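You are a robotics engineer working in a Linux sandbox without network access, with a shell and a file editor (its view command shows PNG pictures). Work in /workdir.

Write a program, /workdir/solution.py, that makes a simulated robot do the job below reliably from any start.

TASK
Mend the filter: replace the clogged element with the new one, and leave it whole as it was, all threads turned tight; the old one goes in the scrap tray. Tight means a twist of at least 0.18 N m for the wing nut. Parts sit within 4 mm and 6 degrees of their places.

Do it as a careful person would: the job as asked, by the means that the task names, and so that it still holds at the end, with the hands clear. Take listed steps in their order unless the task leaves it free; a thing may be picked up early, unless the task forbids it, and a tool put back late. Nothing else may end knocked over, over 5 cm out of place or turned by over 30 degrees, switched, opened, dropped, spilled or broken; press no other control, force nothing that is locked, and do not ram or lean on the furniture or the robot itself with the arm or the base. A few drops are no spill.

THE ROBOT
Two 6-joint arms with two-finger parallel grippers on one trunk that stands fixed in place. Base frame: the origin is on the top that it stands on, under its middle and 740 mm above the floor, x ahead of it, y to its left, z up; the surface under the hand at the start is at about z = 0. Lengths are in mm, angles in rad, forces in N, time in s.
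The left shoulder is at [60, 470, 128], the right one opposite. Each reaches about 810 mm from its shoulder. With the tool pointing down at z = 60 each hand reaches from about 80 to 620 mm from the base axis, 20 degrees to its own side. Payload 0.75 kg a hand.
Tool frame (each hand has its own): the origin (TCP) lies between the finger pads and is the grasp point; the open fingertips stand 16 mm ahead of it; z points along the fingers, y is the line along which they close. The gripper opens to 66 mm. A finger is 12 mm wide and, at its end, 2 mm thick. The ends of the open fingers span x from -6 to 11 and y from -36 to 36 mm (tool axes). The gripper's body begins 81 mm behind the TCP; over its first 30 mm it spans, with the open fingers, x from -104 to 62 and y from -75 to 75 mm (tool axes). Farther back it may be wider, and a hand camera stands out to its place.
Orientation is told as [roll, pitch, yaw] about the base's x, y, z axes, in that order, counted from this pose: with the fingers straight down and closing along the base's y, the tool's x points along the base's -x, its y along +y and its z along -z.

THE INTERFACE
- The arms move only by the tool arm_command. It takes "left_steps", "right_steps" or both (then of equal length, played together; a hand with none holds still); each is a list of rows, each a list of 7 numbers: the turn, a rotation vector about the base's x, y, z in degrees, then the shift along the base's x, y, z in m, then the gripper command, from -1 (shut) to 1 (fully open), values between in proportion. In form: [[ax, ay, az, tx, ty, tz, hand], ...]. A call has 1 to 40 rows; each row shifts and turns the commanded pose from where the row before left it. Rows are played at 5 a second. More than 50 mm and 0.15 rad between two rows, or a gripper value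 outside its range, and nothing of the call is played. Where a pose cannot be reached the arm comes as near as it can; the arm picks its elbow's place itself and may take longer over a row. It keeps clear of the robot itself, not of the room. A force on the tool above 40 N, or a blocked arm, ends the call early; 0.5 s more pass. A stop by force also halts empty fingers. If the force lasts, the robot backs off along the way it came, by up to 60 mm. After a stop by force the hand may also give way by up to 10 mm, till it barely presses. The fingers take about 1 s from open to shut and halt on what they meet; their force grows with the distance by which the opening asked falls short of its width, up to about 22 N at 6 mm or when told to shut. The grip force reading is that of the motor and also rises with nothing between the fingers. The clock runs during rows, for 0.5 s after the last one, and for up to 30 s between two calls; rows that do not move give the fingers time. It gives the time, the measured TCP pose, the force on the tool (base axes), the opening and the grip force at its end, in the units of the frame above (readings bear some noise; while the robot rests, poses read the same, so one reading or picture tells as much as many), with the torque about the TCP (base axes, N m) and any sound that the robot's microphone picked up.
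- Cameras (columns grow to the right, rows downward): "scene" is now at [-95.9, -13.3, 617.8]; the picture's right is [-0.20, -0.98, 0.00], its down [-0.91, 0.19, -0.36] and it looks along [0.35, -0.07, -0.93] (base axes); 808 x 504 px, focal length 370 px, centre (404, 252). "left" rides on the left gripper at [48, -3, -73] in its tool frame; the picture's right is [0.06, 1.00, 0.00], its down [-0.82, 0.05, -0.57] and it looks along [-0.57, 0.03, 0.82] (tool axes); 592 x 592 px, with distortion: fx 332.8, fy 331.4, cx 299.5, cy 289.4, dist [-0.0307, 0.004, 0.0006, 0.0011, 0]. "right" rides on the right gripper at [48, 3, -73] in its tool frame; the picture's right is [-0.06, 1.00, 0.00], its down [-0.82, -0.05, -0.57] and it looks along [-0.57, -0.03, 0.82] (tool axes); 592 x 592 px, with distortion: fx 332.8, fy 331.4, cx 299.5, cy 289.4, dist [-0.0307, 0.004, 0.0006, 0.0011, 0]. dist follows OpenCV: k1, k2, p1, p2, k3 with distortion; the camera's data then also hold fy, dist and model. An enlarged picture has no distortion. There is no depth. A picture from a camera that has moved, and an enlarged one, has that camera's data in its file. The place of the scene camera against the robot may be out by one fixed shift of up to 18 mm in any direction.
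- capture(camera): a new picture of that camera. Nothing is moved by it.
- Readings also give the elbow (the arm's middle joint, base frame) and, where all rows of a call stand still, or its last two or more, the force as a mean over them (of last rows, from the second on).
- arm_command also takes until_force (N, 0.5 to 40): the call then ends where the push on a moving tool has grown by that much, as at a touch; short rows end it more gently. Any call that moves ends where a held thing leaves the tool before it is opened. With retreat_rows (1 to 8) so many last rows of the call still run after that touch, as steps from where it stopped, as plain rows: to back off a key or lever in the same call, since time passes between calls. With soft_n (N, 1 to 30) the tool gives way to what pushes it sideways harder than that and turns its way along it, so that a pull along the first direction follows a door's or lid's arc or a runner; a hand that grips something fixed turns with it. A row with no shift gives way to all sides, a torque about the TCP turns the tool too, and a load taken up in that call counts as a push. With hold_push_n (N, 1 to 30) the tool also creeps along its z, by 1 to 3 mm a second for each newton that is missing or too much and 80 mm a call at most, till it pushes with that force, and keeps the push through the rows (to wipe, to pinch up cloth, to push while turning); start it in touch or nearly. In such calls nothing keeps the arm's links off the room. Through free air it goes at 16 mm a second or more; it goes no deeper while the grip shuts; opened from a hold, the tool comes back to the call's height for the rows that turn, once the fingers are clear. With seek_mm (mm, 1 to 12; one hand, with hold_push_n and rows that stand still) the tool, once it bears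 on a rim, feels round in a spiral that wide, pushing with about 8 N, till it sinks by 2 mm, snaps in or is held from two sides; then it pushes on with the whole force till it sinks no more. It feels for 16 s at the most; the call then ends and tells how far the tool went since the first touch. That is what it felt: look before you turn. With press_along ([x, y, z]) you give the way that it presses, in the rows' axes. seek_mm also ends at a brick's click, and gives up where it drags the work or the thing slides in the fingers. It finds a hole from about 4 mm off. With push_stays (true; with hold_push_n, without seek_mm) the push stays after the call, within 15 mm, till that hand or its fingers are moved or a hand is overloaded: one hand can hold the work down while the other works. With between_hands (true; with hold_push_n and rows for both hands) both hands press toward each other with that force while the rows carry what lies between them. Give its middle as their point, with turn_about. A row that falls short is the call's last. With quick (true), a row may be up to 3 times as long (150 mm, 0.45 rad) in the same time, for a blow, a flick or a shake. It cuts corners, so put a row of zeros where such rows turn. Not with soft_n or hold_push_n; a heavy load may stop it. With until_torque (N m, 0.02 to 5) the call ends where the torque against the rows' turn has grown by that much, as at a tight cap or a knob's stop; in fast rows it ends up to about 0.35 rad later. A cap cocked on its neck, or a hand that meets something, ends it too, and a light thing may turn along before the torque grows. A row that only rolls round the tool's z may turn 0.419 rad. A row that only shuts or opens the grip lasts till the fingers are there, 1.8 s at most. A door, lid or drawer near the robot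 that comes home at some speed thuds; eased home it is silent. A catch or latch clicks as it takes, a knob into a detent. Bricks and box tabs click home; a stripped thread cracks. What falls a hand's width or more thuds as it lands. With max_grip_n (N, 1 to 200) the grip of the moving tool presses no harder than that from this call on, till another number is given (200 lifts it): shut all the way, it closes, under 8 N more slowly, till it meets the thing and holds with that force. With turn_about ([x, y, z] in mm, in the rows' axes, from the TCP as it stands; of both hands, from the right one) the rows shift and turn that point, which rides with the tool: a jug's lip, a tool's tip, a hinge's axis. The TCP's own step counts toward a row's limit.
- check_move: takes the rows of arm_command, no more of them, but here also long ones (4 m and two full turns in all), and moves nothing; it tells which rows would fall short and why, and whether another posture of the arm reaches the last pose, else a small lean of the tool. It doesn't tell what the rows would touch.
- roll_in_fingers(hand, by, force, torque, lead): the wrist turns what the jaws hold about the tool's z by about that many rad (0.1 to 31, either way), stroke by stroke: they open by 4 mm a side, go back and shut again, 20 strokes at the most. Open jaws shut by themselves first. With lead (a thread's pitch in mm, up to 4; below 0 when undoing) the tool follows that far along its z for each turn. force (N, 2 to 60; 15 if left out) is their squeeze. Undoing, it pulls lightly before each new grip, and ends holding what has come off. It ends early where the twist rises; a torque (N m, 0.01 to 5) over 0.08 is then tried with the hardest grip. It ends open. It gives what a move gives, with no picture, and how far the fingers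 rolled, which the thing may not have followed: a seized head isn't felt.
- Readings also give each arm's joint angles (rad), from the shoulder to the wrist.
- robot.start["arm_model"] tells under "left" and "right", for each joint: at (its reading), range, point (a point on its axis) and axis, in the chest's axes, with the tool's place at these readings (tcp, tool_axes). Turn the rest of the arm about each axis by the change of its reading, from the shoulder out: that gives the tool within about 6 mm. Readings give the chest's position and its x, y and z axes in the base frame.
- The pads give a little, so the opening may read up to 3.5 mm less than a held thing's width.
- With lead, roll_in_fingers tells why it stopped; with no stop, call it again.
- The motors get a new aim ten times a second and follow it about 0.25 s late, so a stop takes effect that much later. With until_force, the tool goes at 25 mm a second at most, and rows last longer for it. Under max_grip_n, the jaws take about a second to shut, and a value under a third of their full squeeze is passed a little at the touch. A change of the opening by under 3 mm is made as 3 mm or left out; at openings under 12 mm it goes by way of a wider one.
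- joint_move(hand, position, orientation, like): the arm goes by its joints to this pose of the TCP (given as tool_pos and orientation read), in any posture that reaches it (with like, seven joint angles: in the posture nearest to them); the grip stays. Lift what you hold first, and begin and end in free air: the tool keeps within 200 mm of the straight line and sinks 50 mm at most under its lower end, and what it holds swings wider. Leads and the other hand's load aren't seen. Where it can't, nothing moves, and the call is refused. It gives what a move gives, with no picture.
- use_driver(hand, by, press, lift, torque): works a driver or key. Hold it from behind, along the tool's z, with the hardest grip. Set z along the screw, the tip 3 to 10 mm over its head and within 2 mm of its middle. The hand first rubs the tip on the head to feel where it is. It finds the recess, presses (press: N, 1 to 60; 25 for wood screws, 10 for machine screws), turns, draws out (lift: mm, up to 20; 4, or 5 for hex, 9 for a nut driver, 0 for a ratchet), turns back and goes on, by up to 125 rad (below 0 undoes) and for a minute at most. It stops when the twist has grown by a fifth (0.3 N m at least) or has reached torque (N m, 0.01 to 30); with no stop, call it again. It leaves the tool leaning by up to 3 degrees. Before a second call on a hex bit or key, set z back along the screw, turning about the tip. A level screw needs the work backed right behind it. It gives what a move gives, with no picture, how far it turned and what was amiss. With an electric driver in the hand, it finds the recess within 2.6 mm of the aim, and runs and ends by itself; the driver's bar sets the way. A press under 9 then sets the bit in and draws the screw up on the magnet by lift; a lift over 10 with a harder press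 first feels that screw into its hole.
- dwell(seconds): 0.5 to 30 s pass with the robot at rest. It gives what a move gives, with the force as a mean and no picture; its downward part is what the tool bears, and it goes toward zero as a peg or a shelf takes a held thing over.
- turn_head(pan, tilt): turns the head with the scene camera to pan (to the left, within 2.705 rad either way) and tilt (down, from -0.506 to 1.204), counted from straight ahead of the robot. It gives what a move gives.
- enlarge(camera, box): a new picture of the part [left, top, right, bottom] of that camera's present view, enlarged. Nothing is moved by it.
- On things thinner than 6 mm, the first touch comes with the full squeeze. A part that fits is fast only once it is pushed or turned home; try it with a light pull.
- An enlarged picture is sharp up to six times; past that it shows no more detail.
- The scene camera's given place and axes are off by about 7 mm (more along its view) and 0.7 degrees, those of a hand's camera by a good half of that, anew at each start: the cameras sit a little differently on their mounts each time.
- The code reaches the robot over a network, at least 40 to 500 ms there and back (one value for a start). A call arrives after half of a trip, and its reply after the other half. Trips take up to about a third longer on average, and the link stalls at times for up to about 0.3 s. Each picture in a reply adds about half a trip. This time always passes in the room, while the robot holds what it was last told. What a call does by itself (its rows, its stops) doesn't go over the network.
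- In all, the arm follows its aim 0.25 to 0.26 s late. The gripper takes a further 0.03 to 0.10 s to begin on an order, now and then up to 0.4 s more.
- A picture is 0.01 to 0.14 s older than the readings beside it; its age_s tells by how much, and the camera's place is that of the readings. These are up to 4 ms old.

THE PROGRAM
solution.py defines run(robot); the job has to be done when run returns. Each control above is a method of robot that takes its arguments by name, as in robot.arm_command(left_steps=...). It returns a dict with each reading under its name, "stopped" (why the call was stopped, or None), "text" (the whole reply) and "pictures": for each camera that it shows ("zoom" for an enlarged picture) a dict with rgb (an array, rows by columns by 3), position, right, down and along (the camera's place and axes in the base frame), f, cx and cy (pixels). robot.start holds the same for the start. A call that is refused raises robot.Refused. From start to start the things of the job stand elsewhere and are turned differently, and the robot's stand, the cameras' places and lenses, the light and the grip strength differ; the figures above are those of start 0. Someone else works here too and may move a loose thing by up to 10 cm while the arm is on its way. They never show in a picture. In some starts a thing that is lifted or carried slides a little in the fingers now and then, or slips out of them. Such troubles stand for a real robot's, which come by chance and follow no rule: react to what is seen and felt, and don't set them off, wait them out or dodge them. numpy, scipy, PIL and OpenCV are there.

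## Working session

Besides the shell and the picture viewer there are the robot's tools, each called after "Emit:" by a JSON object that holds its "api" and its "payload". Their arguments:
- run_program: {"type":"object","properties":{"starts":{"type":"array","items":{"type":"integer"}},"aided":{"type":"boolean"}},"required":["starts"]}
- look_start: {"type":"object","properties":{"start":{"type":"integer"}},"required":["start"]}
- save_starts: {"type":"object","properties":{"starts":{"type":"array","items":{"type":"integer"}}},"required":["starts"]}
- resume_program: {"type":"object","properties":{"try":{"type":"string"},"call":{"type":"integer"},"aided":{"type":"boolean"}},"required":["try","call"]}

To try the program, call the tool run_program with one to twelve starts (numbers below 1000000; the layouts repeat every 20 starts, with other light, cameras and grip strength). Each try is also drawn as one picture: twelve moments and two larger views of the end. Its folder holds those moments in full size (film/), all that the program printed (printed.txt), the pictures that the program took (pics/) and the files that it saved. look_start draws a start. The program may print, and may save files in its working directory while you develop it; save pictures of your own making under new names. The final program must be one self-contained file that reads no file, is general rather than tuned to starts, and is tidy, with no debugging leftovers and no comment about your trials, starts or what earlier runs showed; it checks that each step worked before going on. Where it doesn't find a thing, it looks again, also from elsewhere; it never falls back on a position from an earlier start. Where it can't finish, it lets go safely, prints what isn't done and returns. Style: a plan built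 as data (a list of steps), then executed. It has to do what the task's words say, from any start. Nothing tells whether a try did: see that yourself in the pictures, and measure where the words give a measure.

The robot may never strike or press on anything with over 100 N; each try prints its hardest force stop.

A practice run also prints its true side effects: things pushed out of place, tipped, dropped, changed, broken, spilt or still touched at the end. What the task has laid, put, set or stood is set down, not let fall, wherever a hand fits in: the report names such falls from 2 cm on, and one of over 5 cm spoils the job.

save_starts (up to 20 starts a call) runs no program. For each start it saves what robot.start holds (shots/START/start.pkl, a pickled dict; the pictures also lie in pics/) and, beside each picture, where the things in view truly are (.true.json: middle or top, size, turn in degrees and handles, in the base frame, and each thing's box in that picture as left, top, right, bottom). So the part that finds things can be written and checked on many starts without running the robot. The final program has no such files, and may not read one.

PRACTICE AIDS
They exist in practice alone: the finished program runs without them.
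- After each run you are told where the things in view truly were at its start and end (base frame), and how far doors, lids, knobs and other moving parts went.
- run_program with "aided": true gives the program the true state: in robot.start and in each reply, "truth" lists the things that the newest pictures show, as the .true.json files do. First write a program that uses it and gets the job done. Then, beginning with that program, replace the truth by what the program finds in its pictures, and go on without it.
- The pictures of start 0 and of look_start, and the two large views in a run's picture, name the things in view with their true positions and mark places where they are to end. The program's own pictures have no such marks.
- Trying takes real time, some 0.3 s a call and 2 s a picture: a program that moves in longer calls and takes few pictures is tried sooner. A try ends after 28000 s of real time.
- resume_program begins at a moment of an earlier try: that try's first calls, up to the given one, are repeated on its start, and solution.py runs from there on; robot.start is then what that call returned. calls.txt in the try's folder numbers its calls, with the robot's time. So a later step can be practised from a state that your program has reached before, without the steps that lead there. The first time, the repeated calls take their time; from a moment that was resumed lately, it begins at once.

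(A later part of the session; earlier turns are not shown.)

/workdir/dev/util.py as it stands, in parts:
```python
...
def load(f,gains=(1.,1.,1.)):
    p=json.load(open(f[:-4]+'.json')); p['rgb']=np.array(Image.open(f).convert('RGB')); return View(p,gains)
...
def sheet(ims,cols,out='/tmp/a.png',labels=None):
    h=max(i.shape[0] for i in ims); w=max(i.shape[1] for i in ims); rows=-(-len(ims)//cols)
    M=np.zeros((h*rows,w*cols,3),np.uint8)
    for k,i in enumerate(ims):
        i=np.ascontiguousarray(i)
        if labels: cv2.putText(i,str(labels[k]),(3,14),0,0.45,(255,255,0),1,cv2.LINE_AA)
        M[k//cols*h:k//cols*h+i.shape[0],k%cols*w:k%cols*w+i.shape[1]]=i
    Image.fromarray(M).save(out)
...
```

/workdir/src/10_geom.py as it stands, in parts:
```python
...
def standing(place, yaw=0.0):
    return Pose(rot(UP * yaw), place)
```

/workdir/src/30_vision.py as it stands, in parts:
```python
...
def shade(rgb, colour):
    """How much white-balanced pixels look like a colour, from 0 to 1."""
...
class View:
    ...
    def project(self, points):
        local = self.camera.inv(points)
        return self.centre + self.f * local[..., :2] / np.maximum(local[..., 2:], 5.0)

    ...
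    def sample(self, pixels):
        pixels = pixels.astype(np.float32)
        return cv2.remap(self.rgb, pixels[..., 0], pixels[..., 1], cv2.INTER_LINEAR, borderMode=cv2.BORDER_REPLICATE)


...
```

Emit:
{"api": "run_program", "payload": {"starts": [0,2,4,5,6,8,9,10,12,13,14,19], "aided": true}}

```text
start 0: the program ran to its end; ended at 12 s after 23 calls; force stops 0; side effects: none; picture: runs/014_start0/film.png
truly, at the start (base frame, mm): new element middle [42.0, -318.0, 33.0], turned 135.0 degrees; filter cover middle [150.0, -100.0, 110.0], turned -90.0 degrees; wing nut middle [150.0, -100.0, 156.0], turned -90.0 degrees; scrap tray top [150.0, 170.0, 4.0], turned -90.0 degrees; diesel filter leaflet middle [363.0, -208.0, 133.0], turned -81.0 degrees; spray can middle [460.0, 460.0, 100.0], turned -90.0 degrees; fuel filter box middle [470.0, -555.0, 45.0], turned -93.0 degrees
truly, at the end (base frame, mm): new element middle [42.0, -318.0, 33.0], turned 135.0 degrees; filter cover middle [150.0, -100.0, 110.0], turned -90.0 degrees; wing nut middle [150.0, -100.0, 156.0], turned -90.0 degrees; scrap tray top [150.0, 170.0, 4.0], turned -90.0 degrees; spray can middle [460.0, 460.0, 100.0], turned -90.0 degrees; diesel filter leaflet middle [363.0, -208.0, 133.0], turned -81.0 degrees; fuel filter box middle [470.0, -555.0, 45.0], turned -93.0 degrees; scrap tray middle [150.0, 170.0, 15.0], turned -90.0 degrees
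=== STEP 0 at call 0, t=0
    [2] 1s find_lens  share 0.53 moved [-2.8 -0.9 -1.1] at [ 205.6 -433.6  353.8] tilt [1.5 0.5] yaw -180  (0.0s)
    [4] 3s find_lens  share 0.79 moved [ 2.4  5.3 -0.7] at [212.3 439.  353.6] tilt [ 0.9 -1.2] yaw 179  (0.0s)
    [7] 4s search_scene  share 0.82 moved [ 4.4 -1.6 11.3] at [ 130.3 -100.7   11.3] tilt [-0.5  0.6] yaw 0  (0.3s)
    [9] 4s search_scene  share 0.27 moved [ 19.2 -39.5  22.9] at [717.7 391.1  22.9] tilt [ 0.1 -0.2] yaw 16  (0.1s)
    [12] 6s search_scene  share 0.17 moved [ -4.5 -40.3   5.5] at [ 478.  -194.     5.5] tilt [-0.1 -0.3] yaw 3  (0.1s)
    [13] 6s search_scene  share 0.54 moved [ 34.  -17.1  34. ] at [599.6 221.8  34. ] tilt [ 0.  -0.1] yaw 1  (0.1s)
    [16] 9s search_scene  share 0.46 moved [54.1 56.4 28.6] at [625.6 348.6  28.7] tilt [-0.5  1.2] yaw 6  (0.4s)
    [17] 9s search_scene  share 0.26 moved [ 41.1 -13.7  -5.1] at [-77.5 508.5  -5.1] tilt [-0.4  0.1] yaw 22  (0.1s)
    [18] 9s search_scene  share 0.19 moved [-26.3  26.2  -1.6] at [ 437.9 -121.9   -1.6] tilt [0.1 0.3] yaw 39  (0.1s)
    [21] 11s search_scene  share 0.78 moved [ 4.1 -1.8 -5.8] at [130.1 165.1  -5.7] tilt [-0.3  0.2] yaw 0  (0.2s)
    [23] 11s search_scene  share 0.85 moved [ 2.7 -6.  -2. ] at [  24.7 -318.4   -2. ] tilt [-0.7  1.1] yaw 1  (0.0s)
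filter (array([ 130.3, -100.7,    0. ]), np.float64(0.0))
tray (array([130.1, 165.1,  -0. ]), np.float64(0.1))
leaflet None
new [  24.7 -318.4   -0. ] shift [  0.    0.  -11.3] [array([ 47.9,   3. , -73.9]), array([ 49.7,  -9.4, -72.8])] [False, True]
    route clogged element [ 130.3 -100.7   40. ] [130.1 165.1  -0. ] ('left', 21)
3.5019748210906982
    route new element [  24.7 -318.4   -0. ] [ 130.3 -100.7   40. ] ('right', 0)
0.7505567073822021
    route spring [ 130.3 -100.7  106. ] [ 130.3 -100.7  106. ] ('right', 0)
0.41405630111694336
    route cover [ 130.3 -100.7   76. ] [ 130.3 -100.7   76. ] ('right', 0)
0.31905508041381836
    route wing nut [ 130.3 -100.7  144. ] [ 130.3 -100.7  144. ] ('right', 0)
0.26749658584594727
[array([ 140., -260.]), array([ 160., -260.]), array([ 180., -260.]), array([ 180., -280.]), array([280.,  60.])]
END calls 23 sim 11.4 real 20 cpu 5

start 2: the program ran to its end; ended at 12 s after 20 calls; force stops 0; side effects: none; picture: runs/014_start2/film.png
truly, at the start (base frame, mm): new element middle [194.0, -181.0, 33.0], turned -36.0 degrees; filter cover middle [250.0, 100.0, 110.0], turned -90.0 degrees; wing nut middle [250.0, 100.0, 156.0], turned -90.0 degrees; scrap tray top [250.0, 370.0, 4.0], turned -90.0 degrees; scrap tray middle [250.0, 370.0, 15.0], turned -90.0 degrees; fuel filter box middle [560.0, -450.0, 45.0], turned -85.0 degrees; fuel filter box middle [570.0, -355.0, 45.0], turned -93.0 degrees; diesel filter leaflet middle [452.0, 42.0, 133.0], turned -80.0 degrees
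truly, at the end (base frame, mm): new element middle [194.0, -181.0, 33.0], turned -36.0 degrees; filter cover middle [250.0, 100.0, 110.0], turned -90.0 degrees; wing nut middle [250.0, 100.0, 156.0], turned -90.0 degrees; scrap tray top [250.0, 370.0, 4.0], turned -90.0 degrees; scrap tray middle [250.0, 370.0, 15.0], turned -90.0 degrees
=== STEP 0 at call 0, t=0
    [2] 1s find_lens  share 0.43 moved [ 7.  -3.6  5.5] at [ 216.1 -437.6  359.7] tilt [1.1 1.2] yaw 179  (0.1s)
    [4] 3s find_lens  share 0.86 moved [-9.4  4.5  2.4] at [199.  436.8 357.2] tilt [ 1.6 -1.1] yaw 180  (0.0s)
    [7] 4s search_scene  share 0.70 moved [11.1 -7.7 -4.2] at [244.6  67.6  -4.2] tilt [0.5 0.8] yaw -0  (0.6s)
    [11] 6s search_scene  share 0.28 moved [ 3.3 30.1 -3.8] at [521.1  38.5  -3.8] tilt [-0.   0.4] yaw -0  (0.5s)
    [14] 9s search_scene  share 0.19 moved [-4.2 -0.   4.9] at [-103.6  596.6    4.9] tilt [0.1 0. ] yaw 22  (0.1s)
    [15] 9s search_scene  share 0.18 moved [ 4.5 13.   5.5] at [534.4  28.8   5.5] tilt [-0.2  0.3] yaw 1  (0.2s)
    [18] 11s search_scene  share 0.66 moved [ 5.7  1.  -8.8] at [249.  335.8  -8.8] tilt [0.1 0.7] yaw -1  (0.1s)
    [20] 11s search_scene  share 0.85 moved [ 6.9 -4.5 -0.5] at [ 190.8 -210.5   -0.5] tilt [0.1 0.9] yaw 0  (0.0s)
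filter (array([244.6,  67.6,  -0. ]), np.float64(-0.4))
tray (array([249. , 335.8,  -0. ]), np.float64(-0.6))
leaflet None
new [ 190.8 -210.5   -0. ] shift [0.  0.  4.2] [array([ 47.8,   3. , -74.4]), array([ 38.8,  -8.8, -70.1])] [False, True]
    route clogged element [244.6  67.6  40. ] [249.  335.8  -0. ] ('left', 0)
0.09552693367004395
    route new element [ 190.8 -210.5   -0. ] [244.6  67.6  40. ] ('right', 14)
0.7100119590759277
    route spring [244.6  67.6 106. ] [244.6  67.6 106. ] ('left', 0)
0.25148916244506836
    route cover [244.6  67.6  76. ] [244.6  67.6  76. ] ('left', 0)
0.30227136611938477
    route wing nut [244.6  67.6 144. ] [244.6  67.6 144. ] ('left', 0)
0.4486503601074219
[array([140., 180.]), array([100., 120.]), array([120., 160.]), array([100., 140.]), array([120., 180.])]
END calls 20 sim 10.8 real 16 cpu 3

start 4: the program ran to its end; ended at 22 s after 21 calls; force stops 0; side effects: none; picture: runs/014_start4/film.png
truly, at the start (base frame, mm): new element middle [105.0, -48.0, 33.0], turned 96.0 degrees; filter cover middle [250.0, 0.0, 110.0], turned -90.0 degrees; wing nut middle [250.0, 0.0, 156.0], turned -90.0 degrees; scrap tray top [250.0, 270.0, 4.0], turned -90.0 degrees; scrap tray middle [250.0, 270.0, 15.0], turned -90.0 degrees; fuel filter box middle [570.0, -455.0, 45.0], turned -93.0 degrees; fuel filter box middle [560.0, -550.0, 45.0], turned -85.0 degrees; diesel filter leaflet middle [468.0, -83.0, 133.0], turned -102.0 degrees
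truly, at the end (base frame, mm): new element middle [105.0, -48.0, 33.0], turned 96.0 degrees; filter cover middle [250.0, 0.0, 110.0], turned -90.0 degrees; wing nut middle [250.0, 0.0, 156.0], turned -90.0 degrees; scrap tray top [250.0, 270.0, 4.0], turned -90.0 degrees; scrap tray middle [250.0, 270.0, 15.0], turned -90.0 degrees
=== STEP 0 at call 0, t=0
    [2] 1s find_lens  share 0.71 moved [ 8.7 -1.2 -5. ] at [ 218.2 -434.9  349.2] tilt [0.7 0.7] yaw -180  (0.1s)
    [4] 4s find_lens  share 0.86 moved [ 0.6  2.2 -2.1] at [209.4 434.7 352.1] tilt [ 0.9 -0.9] yaw -180  (0.0s)
    [7] 6s search_scene  share 0.72 moved [21.3 -0.2 -9.6] at [242.5  -6.3  -9.6] tilt [ 0.  -0.3] yaw 0  (0.4s)
    [9] 6s search_scene  share 0.10 moved [-3.6  8.7  2.9] at [116.5 583.6   2.9] tilt [-0.2  0. ] yaw 0  (0.1s)
    [12] 11s search_scene  share 0.09 moved [ 2.1 -0.   5.8] at [661.5 317.2   5.8] tilt [-0. -0.] yaw -0  (0.1s)
    [15] 15s search_scene  share 0.27 moved [ 6.5 -0.2  6.9] at [-89.6 583.2   6.9] tilt [ 0.1 -0.1] yaw 20  (0.2s)
    [16] 15s search_scene  share 0.23 moved [  3.8 -40.1 -17.3] at [ 624.7 -165.4  -17.3] tilt [-0.5 -0.3] yaw 0  (0.3s)
    [19] 19s search_scene  share 0.77 moved [ 3.  -2.3 -3.3] at [243.9 260.8  -3.3] tilt [-0.2 -0.3] yaw 0  (0.1s)
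    [21] 19s search_scene  share 0.97 moved [ 3.  -1.   0.5] at [100.1 -54.3   0.5] tilt [-1.1  0.2] yaw -0  (0.0s)
filter (array([242.5,  -6.3,  -0. ]), np.float64(0.1))
tray (array([243.9, 260.8,  -0. ]), np.float64(0.1))
leaflet None
new [100.1 -54.3   0. ] shift [0.  0.  9.6] [array([ 56.8,   4.9, -78.4]), array([ 48.8,  -5.4, -74.6])] [True, True]
    route clogged element [242.5  -6.3  40. ] [243.9 260.8  -0. ] ('left', 0)
0.11530613899230957
    route new element [100.1 -54.3   0. ] [242.5  -6.3  40. ] ('right', 0)
0.29754209518432617
    route spring [242.5  -6.3 106. ] [242.5  -6.3 106. ] ('left', 0)
0.18080878257751465
    route cover [242.5  -6.3  76. ] [242.5  -6.3  76. ] ('right', 0)
0.19863438606262207
    route wing nut [242.5  -6.3 144. ] [242.5  -6.3 144. ] ('left', 0)
0.10194206237792969
[array([ 240., -160.]), array([ 260., -160.]), array([ 220., -160.]), array([ 280., -160.]), array([ 200., -160.])]
END calls 21 sim 18.8 real 20 cpu 2

start 5: the program ran to its end; ended at 20 s after 17 calls; force stops 0; side effects: none; picture: runs/014_start5/film.png
truly, at the start (base frame, mm): new element middle [166.0, -89.0, 33.0], turned -88.0 degrees; filter cover middle [250.0, 0.0, 110.0], turned -90.0 degrees; wing nut middle [250.0, 0.0, 156.0], turned -90.0 degrees; scrap tray top [250.0, 270.0, 4.0], turned -90.0 degrees; diesel filter leaflet middle [415.0, -36.0, 133.0], turned -88.0 degrees; scrap tray middle [250.0, 270.0, 15.0], turned -90.0 degrees
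truly, at the end (base frame, mm): new element middle [166.0, -89.0, 33.0], turned -88.0 degrees; filter cover middle [250.0, 0.0, 110.0], turned -90.0 degrees; wing nut middle [250.0, 0.0, 156.0], turned -90.0 degrees; scrap tray top [250.0, 270.0, 4.0], turned -90.0 degrees; scrap tray middle [250.0, 270.0, 15.0], turned -90.0 degrees
=== STEP 0 at call 0, t=0
    [2] 2s find_lens  share 0.73 moved [ 3.3  5.9 -1.1] at [ 211.3 -425.8  353. ] tilt [0.5 0.5] yaw -180  (0.0s)
    [4] 5s find_lens  share 0.83 moved [ 0.7 -1.5 -4.6] at [210.1 430.5 349.7] tilt [ 1.1 -0.5] yaw 179  (0.0s)
    [7] 7s search_scene  share 0.67 moved [18.   0.  -3.5] at [233.3   0.5  -3.5] tilt [ 0.7 -0.2] yaw -0  (0.3s)
    [15] 17s search_scene  share 0.78 moved [ 4.7 -1.1 -5.1] at [236.7 268.6  -5.1] tilt [ 0.3 -0.1] yaw -0  (0.4s)
    [17] 17s search_scene  share 0.90 moved [ 4.8 -2.1  0.5] at [151.5 -87.7   0.5] tilt [-0.7  0.4] yaw -0  (0.2s)
filter (array([233.3,   0.5,  -0. ]), np.float64(-0.3))
tray (array([236.7, 268.6,  -0. ]), np.float64(-0.4))
leaflet None
new [151.5 -87.7   0. ] shift [0.  0.  3.5] [array([ 51.2,  -2.7, -75. ]), array([ 48.1,  -1.8, -76.8])] [True, True]
    route clogged element [233.3   0.5  40. ] [236.7 268.6  -0. ] ('left', 0)
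0.6225683689117432
    route new element [151.5 -87.7   0. ] [233.3   0.5  40. ] ('right', 0)
0.9364683628082275
    route spring [233.3   0.5 106. ] [233.3   0.5 106. ] ('right', 0)
0.21235251426696777
    route cover [233.3   0.5  76. ] [233.3   0.5  76. ] ('left', 0)
0.2324085235595703
    route wing nut [233.3   0.5 144. ] [233.3   0.5 144. ] ('right', 0)
0.12275362014770508
[array([120., 100.]), array([140., 120.]), array([120., 120.]), array([100., 120.]), array([120., 140.])]
END calls 17 sim 17.1 real 18 cpu 2

start 6: the program ran to its end; ended at 11 s after 21 calls; force stops 0; side effects: none; picture: runs/014_start6/film.png
truly, at the start (base frame, mm): new element middle [357.0, -138.0, 33.0], turned 122.0 degrees; filter cover middle [250.0, 50.0, 110.0], turned -90.0 degrees; wing nut middle [250.0, 50.0, 156.0], turned -90.0 degrees; scrap tray top [250.0, 320.0, 4.0], turned -90.0 degrees; scrap tray middle [250.0, 320.0, 15.0], turned -90.0 degrees; diesel filter leaflet middle [514.0, 73.0, 133.0], turned -89.0 degrees; fuel filter box middle [560.0, -500.0, 45.0], turned -85.0 degrees; fuel filter box middle [570.0, -405.0, 45.0], turned -93.0 degrees
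truly, at the end (base frame, mm): new element middle [357.0, -138.0, 33.0], turned 122.0 degrees; filter cover middle [250.0, 50.0, 110.0], turned -90.0 degrees; wing nut middle [250.0, 50.0, 156.0], turned -90.0 degrees; scrap tray top [250.0, 320.0, 4.0], turned -90.0 degrees; scrap tray middle [250.0, 320.0, 15.0], turned -90.0 degrees
=== STEP 0 at call 0, t=0
    [2] 1s find_lens  share 0.73 moved [-4.9  2.8 -0.6] at [ 204.6 -430.7  354. ] tilt [2.  0.3] yaw -180  (0.0s)
    [4] 2s find_lens  share 0.88 moved [-4.5 -5.6  2.3] at [204.5 426.4 356. ] tilt [ 1.5 -0.3] yaw -180  (0.1s)
    [7] 4s search_scene  share 0.72 moved [ 5.1  0.4 18.7] at [244.7  41.6  18.7] tilt [-0.6 -0.1] yaw -0  (1.2s)
    [9] 4s search_scene  share 0.06 moved [  6.5 -11.6 -17.2] at [120.9 582.2 -17.1] tilt [-0.2  0. ] yaw 0  (0.3s)
    [12] 6s search_scene  share 0.39 moved [  5.5 -43.3  33.5] at [ 698.2 -412.2   33.5] tilt [-0. -0.] yaw -11  (0.1s)
    [13] 6s search_scene  share 0.19 moved [  9.4 -28.8   8.9] at [668.6 118.    8.9] tilt [0.2 1. ] yaw -2  (0.2s)
    [16] 9s search_scene  share 0.28 moved [ 4.2 -5.   1.2] at [-93.3 586.5   1.2] tilt [0.1 0. ] yaw 20  (0.1s)
    [19] 10s search_scene  share 0.70 moved [ 3.8 -1.7 -3.9] at [247.5 309.2  -3.9] tilt [-0.6 -0.1] yaw -0  (0.1s)
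    [21] 10s search_scene  share 0.92 moved [15.2 -5.4 -5.7] at [ 356.3 -146.2   -5.7] tilt [-1.   0.2] yaw -3  (0.0s)
filter (array([244.7,  41.6,   0. ]), np.float64(-0.2))
tray (array([247.5, 309.2,  -0. ]), np.float64(-0.1))
leaflet None
new [ 356.3 -146.2   -0. ] shift [  0.    0.  -18.7] [array([ 42. ,   0.2, -74.5]), array([ 43.7,   3.4, -70.3])] [True, True]
    route clogged element [244.7  41.6  40. ] [247.5 309.2  -0. ] ('left', 0)
0.13400053977966309
    route new element [ 356.3 -146.2   -0. ] [244.7  41.6  40. ] ('right', 14)
1.4629569053649902
    route spring [244.7  41.6 106. ] [244.7  41.6 106. ] ('left', 0)
0.23339128494262695
    route cover [244.7  41.6  76. ] [244.7  41.6  76. ] ('left', 0)
0.22369956970214844
    route wing nut [244.7  41.6 144. ] [244.7  41.6 144. ] ('left', 0)
0.11852669715881348
[array([140., 160.]), array([120., 140.]), array([100., 120.]), array([120., 160.]), array([100., 140.])]
END calls 21 sim 10.4 real 17 cpu 3

start 8: the program ran to its end; ended at 11 s after 20 calls; force stops 0; side effects: none; picture: runs/014_start8/film.png
truly, at the start (base frame, mm): new element middle [324.0, -44.0, 33.0], turned 72.0 degrees; filter cover middle [300.0, 100.0, 110.0], turned -90.0 degrees; wing nut middle [300.0, 100.0, 156.0], turned -90.0 degrees; scrap tray top [300.0, 370.0, 4.0], turned -90.0 degrees; scrap tray middle [300.0, 370.0, 15.0], turned -90.0 degrees; fuel filter box middle [610.0, -450.0, 45.0], turned -85.0 degrees; fuel filter box middle [620.0, -355.0, 45.0], turned -93.0 degrees; diesel filter leaflet middle [536.0, 14.0, 133.0], turned -98.0 degrees
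truly, at the end (base frame, mm): new element middle [324.0, -44.0, 33.0], turned 72.0 degrees; filter cover middle [300.0, 100.0, 110.0], turned -90.0 degrees; wing nut middle [300.0, 100.0, 156.0], turned -90.0 degrees; scrap tray top [300.0, 370.0, 4.0], turned -90.0 degrees; scrap tray middle [300.0, 370.0, 15.0], turned -90.0 degrees
=== STEP 0 at call 0, t=0
    [2] 1s find_lens  share 0.60 moved [ 3.2  8.4 -4.9] at [ 213.  -424.4  348.9] tilt [0.5 0.2] yaw -180  (0.0s)
    [4] 2s find_lens  share 0.84 moved [-1.9  0.2 -2.8] at [207.  431.6 351.1] tilt [ 0.9 -0.9] yaw 180  (0.1s)
    [7] 4s search_scene  share 0.64 moved [19.4  5.1 -3.2] at [303.7 106.3  -3.2] tilt [ 0.5 -0.2] yaw 0  (1.2s)
    [11] 6s search_scene  share 0.16 moved [ -4.1   1.4 -16.5] at [625.1  11.6 -16.5] tilt [-0.6 -0.1] yaw -2  (0.2s)
    [14] 8s search_scene  share 0.15 moved [ 13.  -16.2  45.5] at [633.2 -71.1  45.5] tilt [0.1 0.2] yaw -8  (0.2s)
    [15] 8s search_scene  share 0.07 moved [-33.7  -4.5 -35.8] at [598.1 424.  -35.8] tilt [-0.1 -0.1] yaw 13  (0.1s)
    [18] 11s search_scene  share 0.56 moved [-7.6 -2.   2.1] at [297.3 376.    2.1] tilt [0.1 0. ] yaw -90  (0.2s)
    [20] 11s search_scene  share 0.91 moved [13.7 -1.6 -5.3] at [331.4 -36.6  -5.3] tilt [-0.1 -0.1] yaw 2  (0.1s)
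filter (array([303.7, 106.3,  -0. ]), np.float64(0.1))
tray (array([297.3, 376. ,   0. ]), np.float64(-90.3))
leaflet None
new [331.4 -36.6  -0. ] shift [0.  0.  3.2] [array([ 47.9,   2.8, -73.7]), array([ 46. ,  -5.1, -74.9])] [False, True]
    route clogged element [303.7 106.3  40. ] [297.3 376.    0. ] ('left', 0)
0.11548805236816406
    route new element [331.4 -36.6  -0. ] [303.7 106.3  40. ] ('left', 7)
1.0434622764587402
    route spring [303.7 106.3 106. ] [303.7 106.3 106. ] ('left', 0)
0.16251444816589355
    route cover [303.7 106.3  76. ] [303.7 106.3  76. ] ('left', 0)
0.09191250801086426
    route wing nut [303.7 106.3 144. ] [303.7 106.3 144. ] ('left', 0)
0.054796457290649414
[array([160., 160.]), array([200., 220.]), array([180., 200.]), array([160., 180.]), array([140., 100.])]
END calls 20 sim 10.6 real 16 cpu 2

start 9: the program ran to its end; ended at 12 s after 19 calls; force stops 0; side effects: none; picture: runs/014_start9/film.png
truly, at the start (base frame, mm): new element middle [343.0, -67.0, 33.0], turned 56.0 degrees; filter cover middle [250.0, 0.0, 110.0], turned -90.0 degrees; wing nut middle [250.0, 0.0, 156.0], turned -90.0 degrees; scrap tray top [250.0, 270.0, 4.0], turned -90.0 degrees; scrap tray middle [250.0, 270.0, 15.0], turned -90.0 degrees; diesel filter leaflet middle [500.0, -21.0, 133.0], turned -89.0 degrees; fuel filter box middle [570.0, -455.0, 45.0], turned -93.0 degrees; fuel filter box middle [560.0, -550.0, 45.0], turned -85.0 degrees
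truly, at the end (base frame, mm): new element middle [343.0, -67.0, 33.0], turned 56.0 degrees; filter cover middle [250.0, 0.0, 110.0], turned -90.0 degrees; wing nut middle [250.0, 0.0, 156.0], turned -90.0 degrees; scrap tray top [250.0, 270.0, 4.0], turned -90.0 degrees; scrap tray middle [250.0, 270.0, 15.0], turned -90.0 degrees
=== STEP 0 at call 0, t=0
    [2] 1s find_lens  share 0.82 moved [-2.2  5.8 -2. ] at [ 207.7 -428.2  352. ] tilt [1. 0.] yaw 180  (0.0s)
    [4] 3s find_lens  share 0.88 moved [-1.4  0.8  1.2] at [208.1 433.1 355.3] tilt [ 0.7 -1. ] yaw 180  (0.0s)
    [7] 4s search_scene  share 0.72 moved [ 8.7 -0.6 12.6] at [244.5 -15.5  12.6] tilt [-0.3  0.5] yaw 1  (0.3s)
    [13] 9s search_scene  share 0.28 moved [ 1.7 -1.   4.3] at [-94.7 556.9   4.3] tilt [-0.1  0.1] yaw 22  (0.1s)
    [14] 9s search_scene  share 0.06 moved [-5.8 15.3 15.4] at [ 84.1 610.8  15.4] tilt [0.1 0.1] yaw -1  (0.1s)
    [17] 11s search_scene  share 0.79 moved [ 5.8 -0.4 -8. ] at [243.5 251.7  -8. ] tilt [-0.3  0.3] yaw 1  (0.1s)
    [19] 11s search_scene  share 0.88 moved [13.  -0.4 -4.8] at [342.6 -81.4  -4.8] tilt [-0.7  0.4] yaw -2  (0.0s)
filter (array([244.5, -15.5,   0. ]), np.float64(0.7))
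tray (array([243.5, 251.7,  -0. ]), np.float64(0.8))
leaflet None
new [342.6 -81.4  -0. ] shift [  0.    0.  -12.6] [array([ 45.7,  -3.3, -75.7]), array([ 47. ,  -3.9, -71.5])] [True, True]
    route clogged element [244.5 -15.5  40. ] [243.5 251.7  -0. ] ('left', 7)
0.422396183013916
    route new element [342.6 -81.4  -0. ] [244.5 -15.5  40. ] ('right', 0)
0.5224683284759521
    route spring [244.5 -15.5 106. ] [244.5 -15.5 106. ] ('right', 0)
0.2247331142425537
    route cover [244.5 -15.5  76. ] [244.5 -15.5  76. ] ('right', 0)
0.4509105682373047
    route wing nut [244.5 -15.5 144. ] [244.5 -15.5 144. ] ('right', 0)
0.10613059997558594
[array([ 160., -140.]), array([ 120., -100.]), array([ 200., -160.]), array([ 180., -160.]), array([ 140., -140.])]
END calls 19 sim 10.8 real 14 cpu 3

start 10: the program ran to its end; ended at 12 s after 22 calls; force stops 0; side effects: none; picture: runs/014_start10/film.png
truly, at the start (base frame, mm): new element middle [274.0, -215.0, 33.0], turned 24.0 degrees; filter cover middle [250.0, -50.0, 110.0], turned -90.0 degrees; wing nut middle [250.0, -50.0, 156.0], turned -90.0 degrees; scrap tray top [250.0, 220.0, 4.0], turned -90.0 degrees; diesel filter leaflet middle [464.0, 16.0, 133.0], turned -86.0 degrees; scrap tray middle [250.0, 220.0, 15.0], turned -90.0 degrees
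truly, at the end (base frame, mm): new element middle [274.0, -215.0, 33.0], turned 24.0 degrees; filter cover middle [250.0, -50.0, 110.0], turned -90.0 degrees; wing nut middle [250.0, -50.0, 156.0], turned -90.0 degrees; scrap tray top [250.0, 220.0, 4.0], turned -90.0 degrees; scrap tray middle [250.0, 220.0, 15.0], turned -90.0 degrees; spray can middle [560.0, 510.0, 100.0], turned -90.0 degrees
=== STEP 0 at call 0, t=0
    [2] 2s find_lens  share 0.84 moved [-1.1 -2.   5.2] at [ 208.2 -434.3  359.3] tilt [0.7 1.5] yaw -180  (0.1s)
    [4] 4s find_lens  share 0.73 moved [ 3.5  5.1 -7.1] at [212.4 437.7 347.3] tilt [ 0.9 -0.9] yaw 179  (0.0s)
    [7] 5s search_scene  share 0.70 moved [ 8.5 -1.2 12.6] at [251.3 -51.4  12.6] tilt [ 0.4 -0.4] yaw -0  (0.3s)
    [9] 5s search_scene  share 0.19 moved [-8.7 13.5 10.2] at [-56.5 520.7  10.2] tilt [ 0.1 -0. ] yaw 19  (0.2s)
    [10] 5s search_scene  share 0.19 moved [  3.6 -14.2 -18.7] at [122.5 550.3 -18.7] tilt [-0.1  0. ] yaw -0  (0.4s)
    [13] 8s search_scene  share 0.18 moved [27.4  1.3 15.3] at [ 699.2 -456.6   15.3] tilt [-0.   0.1] yaw -41  (0.1s)
    [16] 10s search_scene  share 0.19 moved [-2.  28.8 23.6] at [107.8 603.7  23.6] tilt [-0.1  0.1] yaw -20  (0.1s)
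    [17] 10s search_scene  share 0.14 moved [-0.8 27.6 -0.6] at [ 637.1 -326.9   -0.6] tilt [0.1 0.1] yaw 4  (0.1s)
    [20] 12s search_scene  share 0.79 moved [ 3.8 -2.1 -3.5] at [254.9 215.6  -3.5] tilt [ 0.3 -0.3] yaw -0  (0.1s)
    [22] 12s search_scene  share 0.86 moved [14.1 -8.1 -7.2] at [ 279.3 -217.6   -7.2] tilt [0. 0.] yaw -3  (0.0s)
filter (array([251.3, -51.4,   0. ]), np.float64(-0.2))
tray (array([254.9, 215.6,  -0. ]), np.float64(-0.2))
leaflet None
new [ 279.3 -217.6   -0. ] shift [  0.    0.  -12.6] [array([ 47.4,   6.6, -68.2]), array([ 51.4, -10.8, -79.7])] [True, True]
    route clogged element [251.3 -51.4  40. ] [254.9 215.6  -0. ] ('left', 14)
1.0478754043579102
    route new element [ 279.3 -217.6   -0. ] [251.3 -51.4  40. ] ('right', 0)
0.4231729507446289
    route spring [251.3 -51.4 106. ] [251.3 -51.4 106. ] ('right', 0)
0.21768522262573242
    route cover [251.3 -51.4  76. ] [251.3 -51.4  76. ] ('right', 0)
0.4179720878601074
    route wing nut [251.3 -51.4 144. ] [251.3 -51.4 144. ] ('right', 0)
0.17882585525512695
[array([ 140., -160.]), array([ 160., -180.]), array([ 120., -140.]), array([ 100., -120.]), array([ 140., -180.])]
END calls 22 sim 11.9 real 17 cpu 4

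start 12: the program ran to its end; ended at 12 s after 23 calls; force stops 0; side effects: none; picture: runs/014_start12/film.png
truly, at the start (base frame, mm): new element middle [46.0, -91.0, 33.0], turned -7.0 degrees; filter cover middle [200.0, 0.0, 110.0], turned -90.0 degrees; wing nut middle [200.0, 0.0, 156.0], turned -90.0 degrees; scrap tray top [200.0, 270.0, 4.0], turned -90.0 degrees; scrap tray middle [200.0, 270.0, 15.0], turned -90.0 degrees; fuel filter box middle [520.0, -455.0, 45.0], turned -93.0 degrees; fuel filter box middle [510.0, -550.0, 45.0], turned -85.0 degrees; diesel filter leaflet middle [429.0, -109.0, 133.0], turned -81.0 degrees
truly, at the end (base frame, mm): new element middle [46.0, -91.0, 33.0], turned -7.0 degrees; filter cover middle [200.0, 0.0, 110.0], turned -90.0 degrees; wing nut middle [200.0, 0.0, 156.0], turned -90.0 degrees; scrap tray top [200.0, 270.0, 4.0], turned -90.0 degrees; scrap tray middle [200.0, 270.0, 15.0], turned -90.0 degrees; spray can middle [510.0, 560.0, 100.0], turned -90.0 degrees; fuel filter box middle [520.0, -455.0, 45.0], turned -93.0 degrees; fuel filter box middle [510.0, -550.0, 45.0], turned -85.0 degrees
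=== STEP 0 at call 0, t=0
    [2] 1s find_lens  share 0.73 moved [-1.  -0.1  1.8] at [ 208.2 -433.7  356.1] tilt [0.8 0.7] yaw -180  (0.0s)
    [4] 3s find_lens  share 0.86 moved [-4.2 -1.2  2.8] at [204.7 430.6 357.6] tilt [ 1.2 -0.9] yaw 180  (0.0s)
    [7] 4s search_scene  share 0.77 moved [ 9.8 -0.9  2.7] at [194.1 -23.1   2.7] tilt [-0.2  0.9] yaw 0  (0.3s)
    [9] 4s search_scene  share 0.17 moved [-1.8  3.2  6.1] at [ 90.5 568.7   6.1] tilt [0.1 0.1] yaw 0  (0.1s)
    [10] 4s search_scene  share 0.22 moved [-17.2   3.6   4.4] at [-80.3 512.3   4.4] tilt [-0. -0.] yaw 22  (0.1s)
    [13] 6s search_scene  share 0.44 moved [28.7  9.2 31.7] at [652.9 348.9  31.7] tilt [-0.  0.] yaw 1  (0.1s)
    [16] 9s search_scene  share 0.26 moved [ 27.   -3.3 -21.1] at [-76.3 562.9 -21.1] tilt [-0.4 -0.1] yaw 21  (0.3s)
    [17] 9s search_scene  share 0.41 moved [12.1 44.7 20.1] at [681.5 453.3  20.1] tilt [-0.1  0.2] yaw 16  (0.1s)
    [18] 9s search_scene  share 0.16 moved [  5.5 -25.5 -26. ] at [ 93.3 564.7 -26. ] tilt [0.  0.1] yaw 1  (0.1s)
    [21] 11s search_scene  share 0.81 moved [ 17.2   9.7 -29.8] at [206.2 254.5 -29.8] tilt [ 0.8 -0.2] yaw 1  (0.3s)
    [23] 11s search_scene  share 0.97 moved [ 2.1 -1.3  0.7] at [  44.  -114.2    0.8] tilt [-1.   1.3] yaw 1  (0.0s)
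filter (array([194.1, -23.1,   0. ]), np.float64(0.3))
tray (array([206.2, 254.5,  -0. ]), np.float64(0.8))
leaflet None
new [  44.  -114.2    0. ] shift [ 0.   0.  -2.7] [array([ 47.4,   3.5, -71.7]), array([ 44. ,  -2.8, -69.5])] [True, True]
    route clogged element [194.1 -23.1  40. ] [206.2 254.5  -0. ] ('left', 0)
0.12302470207214355
    route new element [  44.  -114.2    0. ] [194.1 -23.1  40. ] ('right', 0)
0.5009608268737793
    route spring [194.1 -23.1 106. ] [194.1 -23.1 106. ] ('left', 0)
0.2326664924621582
    route cover [194.1 -23.1  76. ] [194.1 -23.1  76. ] ('right', 0)
0.4499387741088867
    route wing nut [194.1 -23.1 144. ] [194.1 -23.1 144. ] ('left', 0)
0.4174211025238037
[array([ 260., -160.]), array([ 200., -180.]), array([ 180., -180.]), array([ 160., -180.]), array([ 240., -180.])]
END calls 23 sim 10.9 real 17 cpu 3

start 13: the program ran to its end; ended at 13 s after 20 calls; force stops 0; side effects: none; picture: runs/014_start13/film.png
truly, at the start (base frame, mm): new element middle [160.0, -169.0, 33.0], turned -84.0 degrees; filter cover middle [300.0, -100.0, 110.0], turned -90.0 degrees; wing nut middle [300.0, -100.0, 156.0], turned -90.0 degrees; scrap tray top [300.0, 170.0, 4.0], turned -90.0 degrees; diesel filter leaflet middle [524.0, -84.0, 133.0], turned -101.0 degrees; spray can middle [610.0, 460.0, 100.0], turned -90.0 degrees; scrap tray middle [300.0, 170.0, 15.0], turned -90.0 degrees
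truly, at the end (base frame, mm): new element middle [160.0, -169.0, 33.0], turned -84.0 degrees; filter cover middle [300.0, -100.0, 110.0], turned -90.0 degrees; wing nut middle [300.0, -100.0, 156.0], turned -90.0 degrees; scrap tray top [300.0, 170.0, 4.0], turned -90.0 degrees; scrap tray middle [300.0, 170.0, 15.0], turned -90.0 degrees
=== STEP 0 at call 0, t=0
    [2] 2s find_lens  share 0.88 moved [-4.2 -1.4  3.2] at [ 205.  -433.7  357.4] tilt [1.6 0.8] yaw 180  (0.1s)
    [4] 3s find_lens  share 0.82 moved [-4.3 -0.6 -1.7] at [205.4 433.2 352.5] tilt [ 1.1 -0.9] yaw 180  (0.0s)
    [7] 5s search_scene  share 0.65 moved [ 5.3 -0.9 18.7] at [322.9 -94.   18.7] tilt [-0.6  0.2] yaw -0  (0.6s)
    [11] 7s search_scene  share 0.30 moved [ -3.5   1.1 -10.2] at [571.   -8.6 -10.2] tilt [-0.2  0.2] yaw -10  (0.1s)
    [14] 10s search_scene  share 0.50 moved [ -5.7 -28.6 -10.4] at [557.9 -72.9 -10.4] tilt [0.8 0. ] yaw -11  (0.1s)
    [15] 10s search_scene  share 0.09 moved [-27.7   9.4   2.9] at [108.1 564.5   2.9] tilt [ 0.1 -0.2] yaw 2  (0.1s)
    [18] 12s search_scene  share 0.71 moved [ 4.4 -1.9 -4.8] at [325.8 172.3  -4.8] tilt [-0.1 -0.2] yaw 0  (0.2s)
    [20] 12s search_scene  share 0.89 moved [ 8.6 -4.9 -5.6] at [ 188.  -163.1   -5.6] tilt [-1.3  0.5] yaw -2  (0.0s)
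filter (array([322.9, -94. ,   0. ]), np.float64(-0.2))
tray (array([325.8, 172.3,  -0. ]), np.float64(0.3))
leaflet None
new [ 188.  -163.1   -0. ] shift [  0.    0.  -18.7] [array([ 43.3,   4.9, -71.1]), array([ 43.3,  -4.5, -73.7])] [True, True]
    route clogged element [322.9 -94.   40. ] [325.8 172.3  -0. ] ('left', 28)
1.6132543087005615
    route new element [ 188.  -163.1   -0. ] [322.9 -94.   40. ] ('right', 0)
0.12436985969543457
    route spring [322.9 -94.  106. ] [322.9 -94.  106. ] ('right', 0)
0.09533047676086426
    route cover [322.9 -94.   76. ] [322.9 -94.   76. ] ('right', 0)
0.09567904472351074
    route wing nut [322.9 -94.  144. ] [322.9 -94.  144. ] ('right', 0)
0.050065040588378906
[array([ 320., -260.]), array([ 340., -260.]), array([ 300., -260.]), array([ 280., -260.]), array([ 320., -280.])]
END calls 20 sim 12.2 real 17 cpu 3

start 14: the program ran to its end; ended at 26 s after 44 calls; force stops 0; side effects: none; picture: runs/014_start14/film.png
truly, at the start (base frame, mm): new element middle [266.0, -226.0, 33.0], turned 0.0 degrees; filter cover middle [350.0, -50.0, 110.0], turned -90.0 degrees; wing nut middle [350.0, -50.0, 156.0], turned -90.0 degrees; scrap tray top [350.0, 220.0, 4.0], turned -90.0 degrees; scrap tray middle [350.0, 220.0, 15.0], turned -90.0 degrees; diesel filter leaflet middle [593.0, 45.0, 133.0], turned -87.0 degrees
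truly, at the end (base frame, mm): new element middle [266.0, -226.0, 33.0], turned 0.0 degrees; filter cover middle [350.0, -50.0, 110.0], turned -90.0 degrees; wing nut middle [350.0, -50.0, 156.0], turned -90.0 degrees; scrap tray top [350.0, 220.0, 4.0], turned -90.0 degrees; scrap tray middle [350.0, 220.0, 15.0], turned -90.0 degrees
9    1.5] tilt [0.1 0.7] yaw -85  (0.3s)
    [29] 17s search_scene  share 0.09 moved [ 13.2 -16.8  31. ] at [504.1  38.7  31. ] tilt [-0.1  0.5] yaw -0  (0.3s)
    [30] 17s search_scene  share 0.13 moved [ 33.1 -10.2 -24.7] at [ 749.4 -144.6  -24.7] tilt [-0.3 -0.3] yaw 80  (0.3s)
  the filter is not to be seen
    [33] 20s search_scene  share 0.09 moved [ -3.8 -18.5  30.4] at [490.8  31.9  30.4] tilt [-0.1  0.2] yaw 14  (0.3s)
    [34] 20s search_scene  share 0.13 moved [ 35.5  -8.  -27.7] at [ 750.3 -142.   -27.7] tilt [-0.2  0.2] yaw 80  (0.3s)
    [35] 20s search_scene  share 0.12 moved [37.7 36.5  0.4] at [704.1 533.8   0.4] tilt [0.8 0. ] yaw -88  (0.3s)
    [38] 22s search_scene  share 0.02 moved [-7.4 20.8  8.2] at [556.5 373.4   8.2] tilt [ 0.  -0.1] yaw -59  (0.3s)
    [39] 22s search_scene  share 0.10 moved [  9.7 -16.1  33.6] at [501.6  30.6  33.6] tilt [ 0.  -0.2] yaw -0  (0.3s)
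    [40] 22s search_scene  share 0.12 moved [ 30.5  -5.5 -23.4] at [ 748.7 -137.   -23.4] tilt [-0.2  0.3] yaw 79  (0.3s)
    [43] 26s search_scene  share 0.10 moved [ 14.2 -16.6  36.5] at [505.4  39.   36.5] tilt [-0.1  0.3] yaw -9  (0.3s)
    [44] 26s search_scene  share 0.13 moved [ 33.5 -10.3 -25. ] at [ 749.8 -144.7  -25. ] tilt [-0.3 -0.4] yaw 80  (0.3s)
  the filter is not to be seen
filter (array([351.9, -63.1,  -0. ]), np.float64(0.6))
tray (array([352.2, 203.6,  -0. ]), np.float64(0.7))
leaflet (array([ -66. , -274.4,  -11. ]), np.float64(0.5))
new None shift [0.  0.  6.1] [array([ 47.2,   2.3, -69.8]), array([ 46.5,  -8.4, -75.5])] [True, True]
    route clogged element [351.9 -63.1  40. ] [352.2 203.6  -0. ] ('left', 28)
1.9811742305755615
Traceback (most recent call last):
  File "solution.py", line 1395, in run
    try: (dev_run if 'dev_run' in globals() else _run)(r)
         ~~~~~~~~~~~~~~~~~~~~~~~~~~~~~~~~~~~~~~~~~~~~~^^^
  File "solution.py", line 1413, in dev_run
    elif p.name == 'new element': b.route(p, p.pose, b.seat_of(p), SMALL_LEANS)
                                  ~~~~~~~^^^^^^^^^^^^^^^^^^^^^^^^^^^^^^^^^^^^^^
  File "solution.py", line 1350, in g
    r = f(self, *a, **k)
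  File "solution.py", line 893, in route
    here = there and self.hold_at(hand, part, start, lean)
                     ~~~~~~~~~~~~^^^^^^^^^^^^^^^^^^^^^^^^^
  File "solution.py", line 865, in hold_at
    grip = foot.p + UP * (part.grip_height + 0.12 * abs(lean))
           ^^^^^^
AttributeError: 'NoneType' object has no attribute 'p'

END calls 44 sim 25.6 real 37 cpu 8

start 19: the program ran to its end; ended at 13 s after 22 calls; force stops 0; side effects: none; picture: runs/014_start19/film.png
truly, at the start (base frame, mm): new element middle [154.0, -323.0, 33.0], turned -74.0 degrees; filter cover middle [200.0, 0.0, 110.0], turned -90.0 degrees; wing nut middle [200.0, 0.0, 156.0], turned -90.0 degrees; scrap tray top [200.0, 270.0, 4.0], turned -90.0 degrees; diesel filter leaflet middle [455.0, -123.0, 133.0], turned -90.0 degrees; scrap tray middle [200.0, 270.0, 15.0], turned -90.0 degrees
truly, at the end (base frame, mm): new element middle [154.0, -323.0, 33.0], turned -74.0 degrees; filter cover middle [200.0, 0.0, 110.0], turned -90.0 degrees; wing nut middle [200.0, 0.0, 156.0], turned -90.0 degrees; scrap tray top [200.0, 270.0, 4.0], turned -90.0 degrees; scrap tray middle [200.0, 270.0, 15.0], turned -90.0 degrees; spray can middle [510.0, 560.0, 100.0], turned -90.0 degrees; fuel filter box middle [520.0, -455.0, 45.0], turned -93.0 degrees; fuel filter box middle [510.0, -550.0, 45.0], turned -85.0 degrees
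=== STEP 0 at call 0, t=0
    [2] 2s find_lens  share 0.85 moved [ 0.4 -0.4  1.9] at [ 209.2 -431.9  356.2] tilt [1.1 1.3] yaw -180  (0.0s)
    [4] 4s find_lens  share 0.86 moved [-4.1  2.   2. ] at [204.7 434.7 356.7] tilt [ 1.4 -1.1] yaw 179  (0.0s)
    [7] 5s search_scene  share 0.73 moved [15.9 -0.3 -1.7] at [216.5  -7.8  -1.7] tilt [ 0.  -0.1] yaw -0  (0.7s)
    [9] 5s search_scene  share 0.22 moved [-3.9  5.4  1.6] at [-47.  541.2   1.6] tilt [ 0.1 -0. ] yaw 18  (0.1s)
    [10] 5s search_scene  share 0.22 moved [-10.6   0.    4.2] at [105.3 592.3   4.2] tilt [0.3 0.2] yaw -0  (0.1s)
    [13] 8s search_scene  share 0.48 moved [43.7  3.2 10.4] at [717.6 353.4  10.4] tilt [-0.2 -0.2] yaw 0  (0.4s)
    [16] 10s search_scene  share 0.27 moved [-9.5 31.1 40. ] at [-99.1 621.5  40.1] tilt [ 1.8 -0. ] yaw -0  (0.1s)
    [17] 10s search_scene  share 0.42 moved [ 7.  42.9 22.6] at [695.6 465.4  22.6] tilt [-0.   0.1] yaw 15  (0.1s)
    [20] 12s search_scene  share 0.71 moved [ 2.7 -1.8 -4.2] at [218.5 259.3  -4.2] tilt [-0.2 -0.2] yaw -0  (0.2s)
    [22] 12s search_scene  share 0.90 moved [  8.7 -10.   -5.3] at [ 172.7 -329.6   -5.3] tilt [-0.4  0.3] yaw 1  (0.2s)
filter (array([216.5,  -7.8,  -0. ]), np.float64(-0.2))
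tray (array([218.5, 259.3,  -0. ]), np.float64(-0.2))
leaflet None
new [ 172.7 -329.6   -0. ] shift [0.  0.  1.7] [array([ 48.3,   4.9, -71.6]), array([ 44. ,  -6.9, -70.5])] [True, True]
    route clogged element [216.5  -7.8  40. ] [218.5 259.3  -0. ] ('left', 0)
0.25573158264160156
    route new element [ 172.7 -329.6   -0. ] [216.5  -7.8  40. ] ('right', 0)
0.445098876953125
    route spring [216.5  -7.8 106. ] [216.5  -7.8 106. ] ('left', 0)
0.23823785781860352
    route cover [216.5  -7.8  76. ] [216.5  -7.8  76. ] ('right', 0)
0.1994609832763672
    route wing nut [216.5  -7.8 144. ] [216.5  -7.8 144. ] ('left', 0)
0.12270498275756836
[array([ 220., -160.]), array([ 140., -140.]), array([ 200., -160.]), array([ 180., -160.]), array([ 260., -160.])]
END calls 22 sim 12.1 real 17 cpu 3
```

```bash
cd /workdir && cat > dev/env.py <<'E'
import glob
for _f in sorted(glob.glob('/workdir/src/*.py')): exec(open(_f).read())
exec(open('/workdir/dev/util.py').read())
E
cat > dev/t3.py <<'E'
exec(open('dev/env.py').read())
ims=[]
for s in (0,2,4,5,6,8,9,10,12,13,14,19):
    f=sorted(glob.glob(f'runs/014_start{s}/pics/*scene.png'))
    f=[x for x in f if not x.split('/')[-1].startswith('000')][0]
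    v=load(f); T=[t for t in json.load(open(glob.glob(f'shots/{s}/pics/*scene.true.json')[0]))['things'] if 'leaf' in t['name']][0]
    P=standing([*T['centre'][:2],0],np.radians(T['yaw']+90))
    pts=P(np.array([[-96+96*z/265,y,z] for z in np.linspace(15,250,12) for y in np.linspace(-190,190,20)]))
    c=v.sample(v.project(pts)[None])[0]; c=c[c.min(1)>np.percentile(c.min(1),50)]
    pb=v.sample(v.project(P(np.array([[0,y,z] for z in (290,310) for y in np.linspace(-190,190,20)])))[None])[0]
    print(s,'leaf',np.median(c,0),'peg',np.median(pb,0))
    m=shade(v.rgb,'light')
    ims.append(cv2.resize(np.clip(v.rgb,0,255).astype(np.uint8),None,fx=.5,fy=.5,interpolation=cv2.INTER_AREA))
    ims.append(cv2.resize(np.dstack([m*255]*3).astype(np.uint8),None,fx=.5,fy=.5,interpolation=cv2.INTER_AREA))
sheet(ims,4)
E
python3 dev/t3.py
```

```text
0 leaf [206.16 207.54 200.44] peg [103.79 110.88 113.69]
2 leaf [228.2  223.08 211.53] peg [ 91.96 100.37 105.71]
4 leaf [236.88 226.16 211.62] peg [ 96.02 105.95 109.91]
5 leaf [191.95 195.43 178.71] peg [ 93.52 105.03 105.36]
6 leaf [205.93 205.89 197.84] peg [104.56 114.69 117.6 ]
8 leaf [211.08 213.51 214.86] peg [113.52 124.64 129.71]
9 leaf [241.33 228.77 204.52] peg [101.51 108.33 112.19]
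10 leaf [169.31 166.06 156.2 ] peg [101.   109.48 106.1 ]
12 leaf [208.71 213.3  211.79] peg [137.23 144.38 146.24]
13 leaf [213.16 209.35 200.47] peg [202.98 199.6  191.1 ]
14 leaf [205.23 205.56 197.06] peg [ 92.52 103.82 107.67]
19 leaf [198.47 200.3  194.63] peg [ 95.8  104.87 107.45]
```

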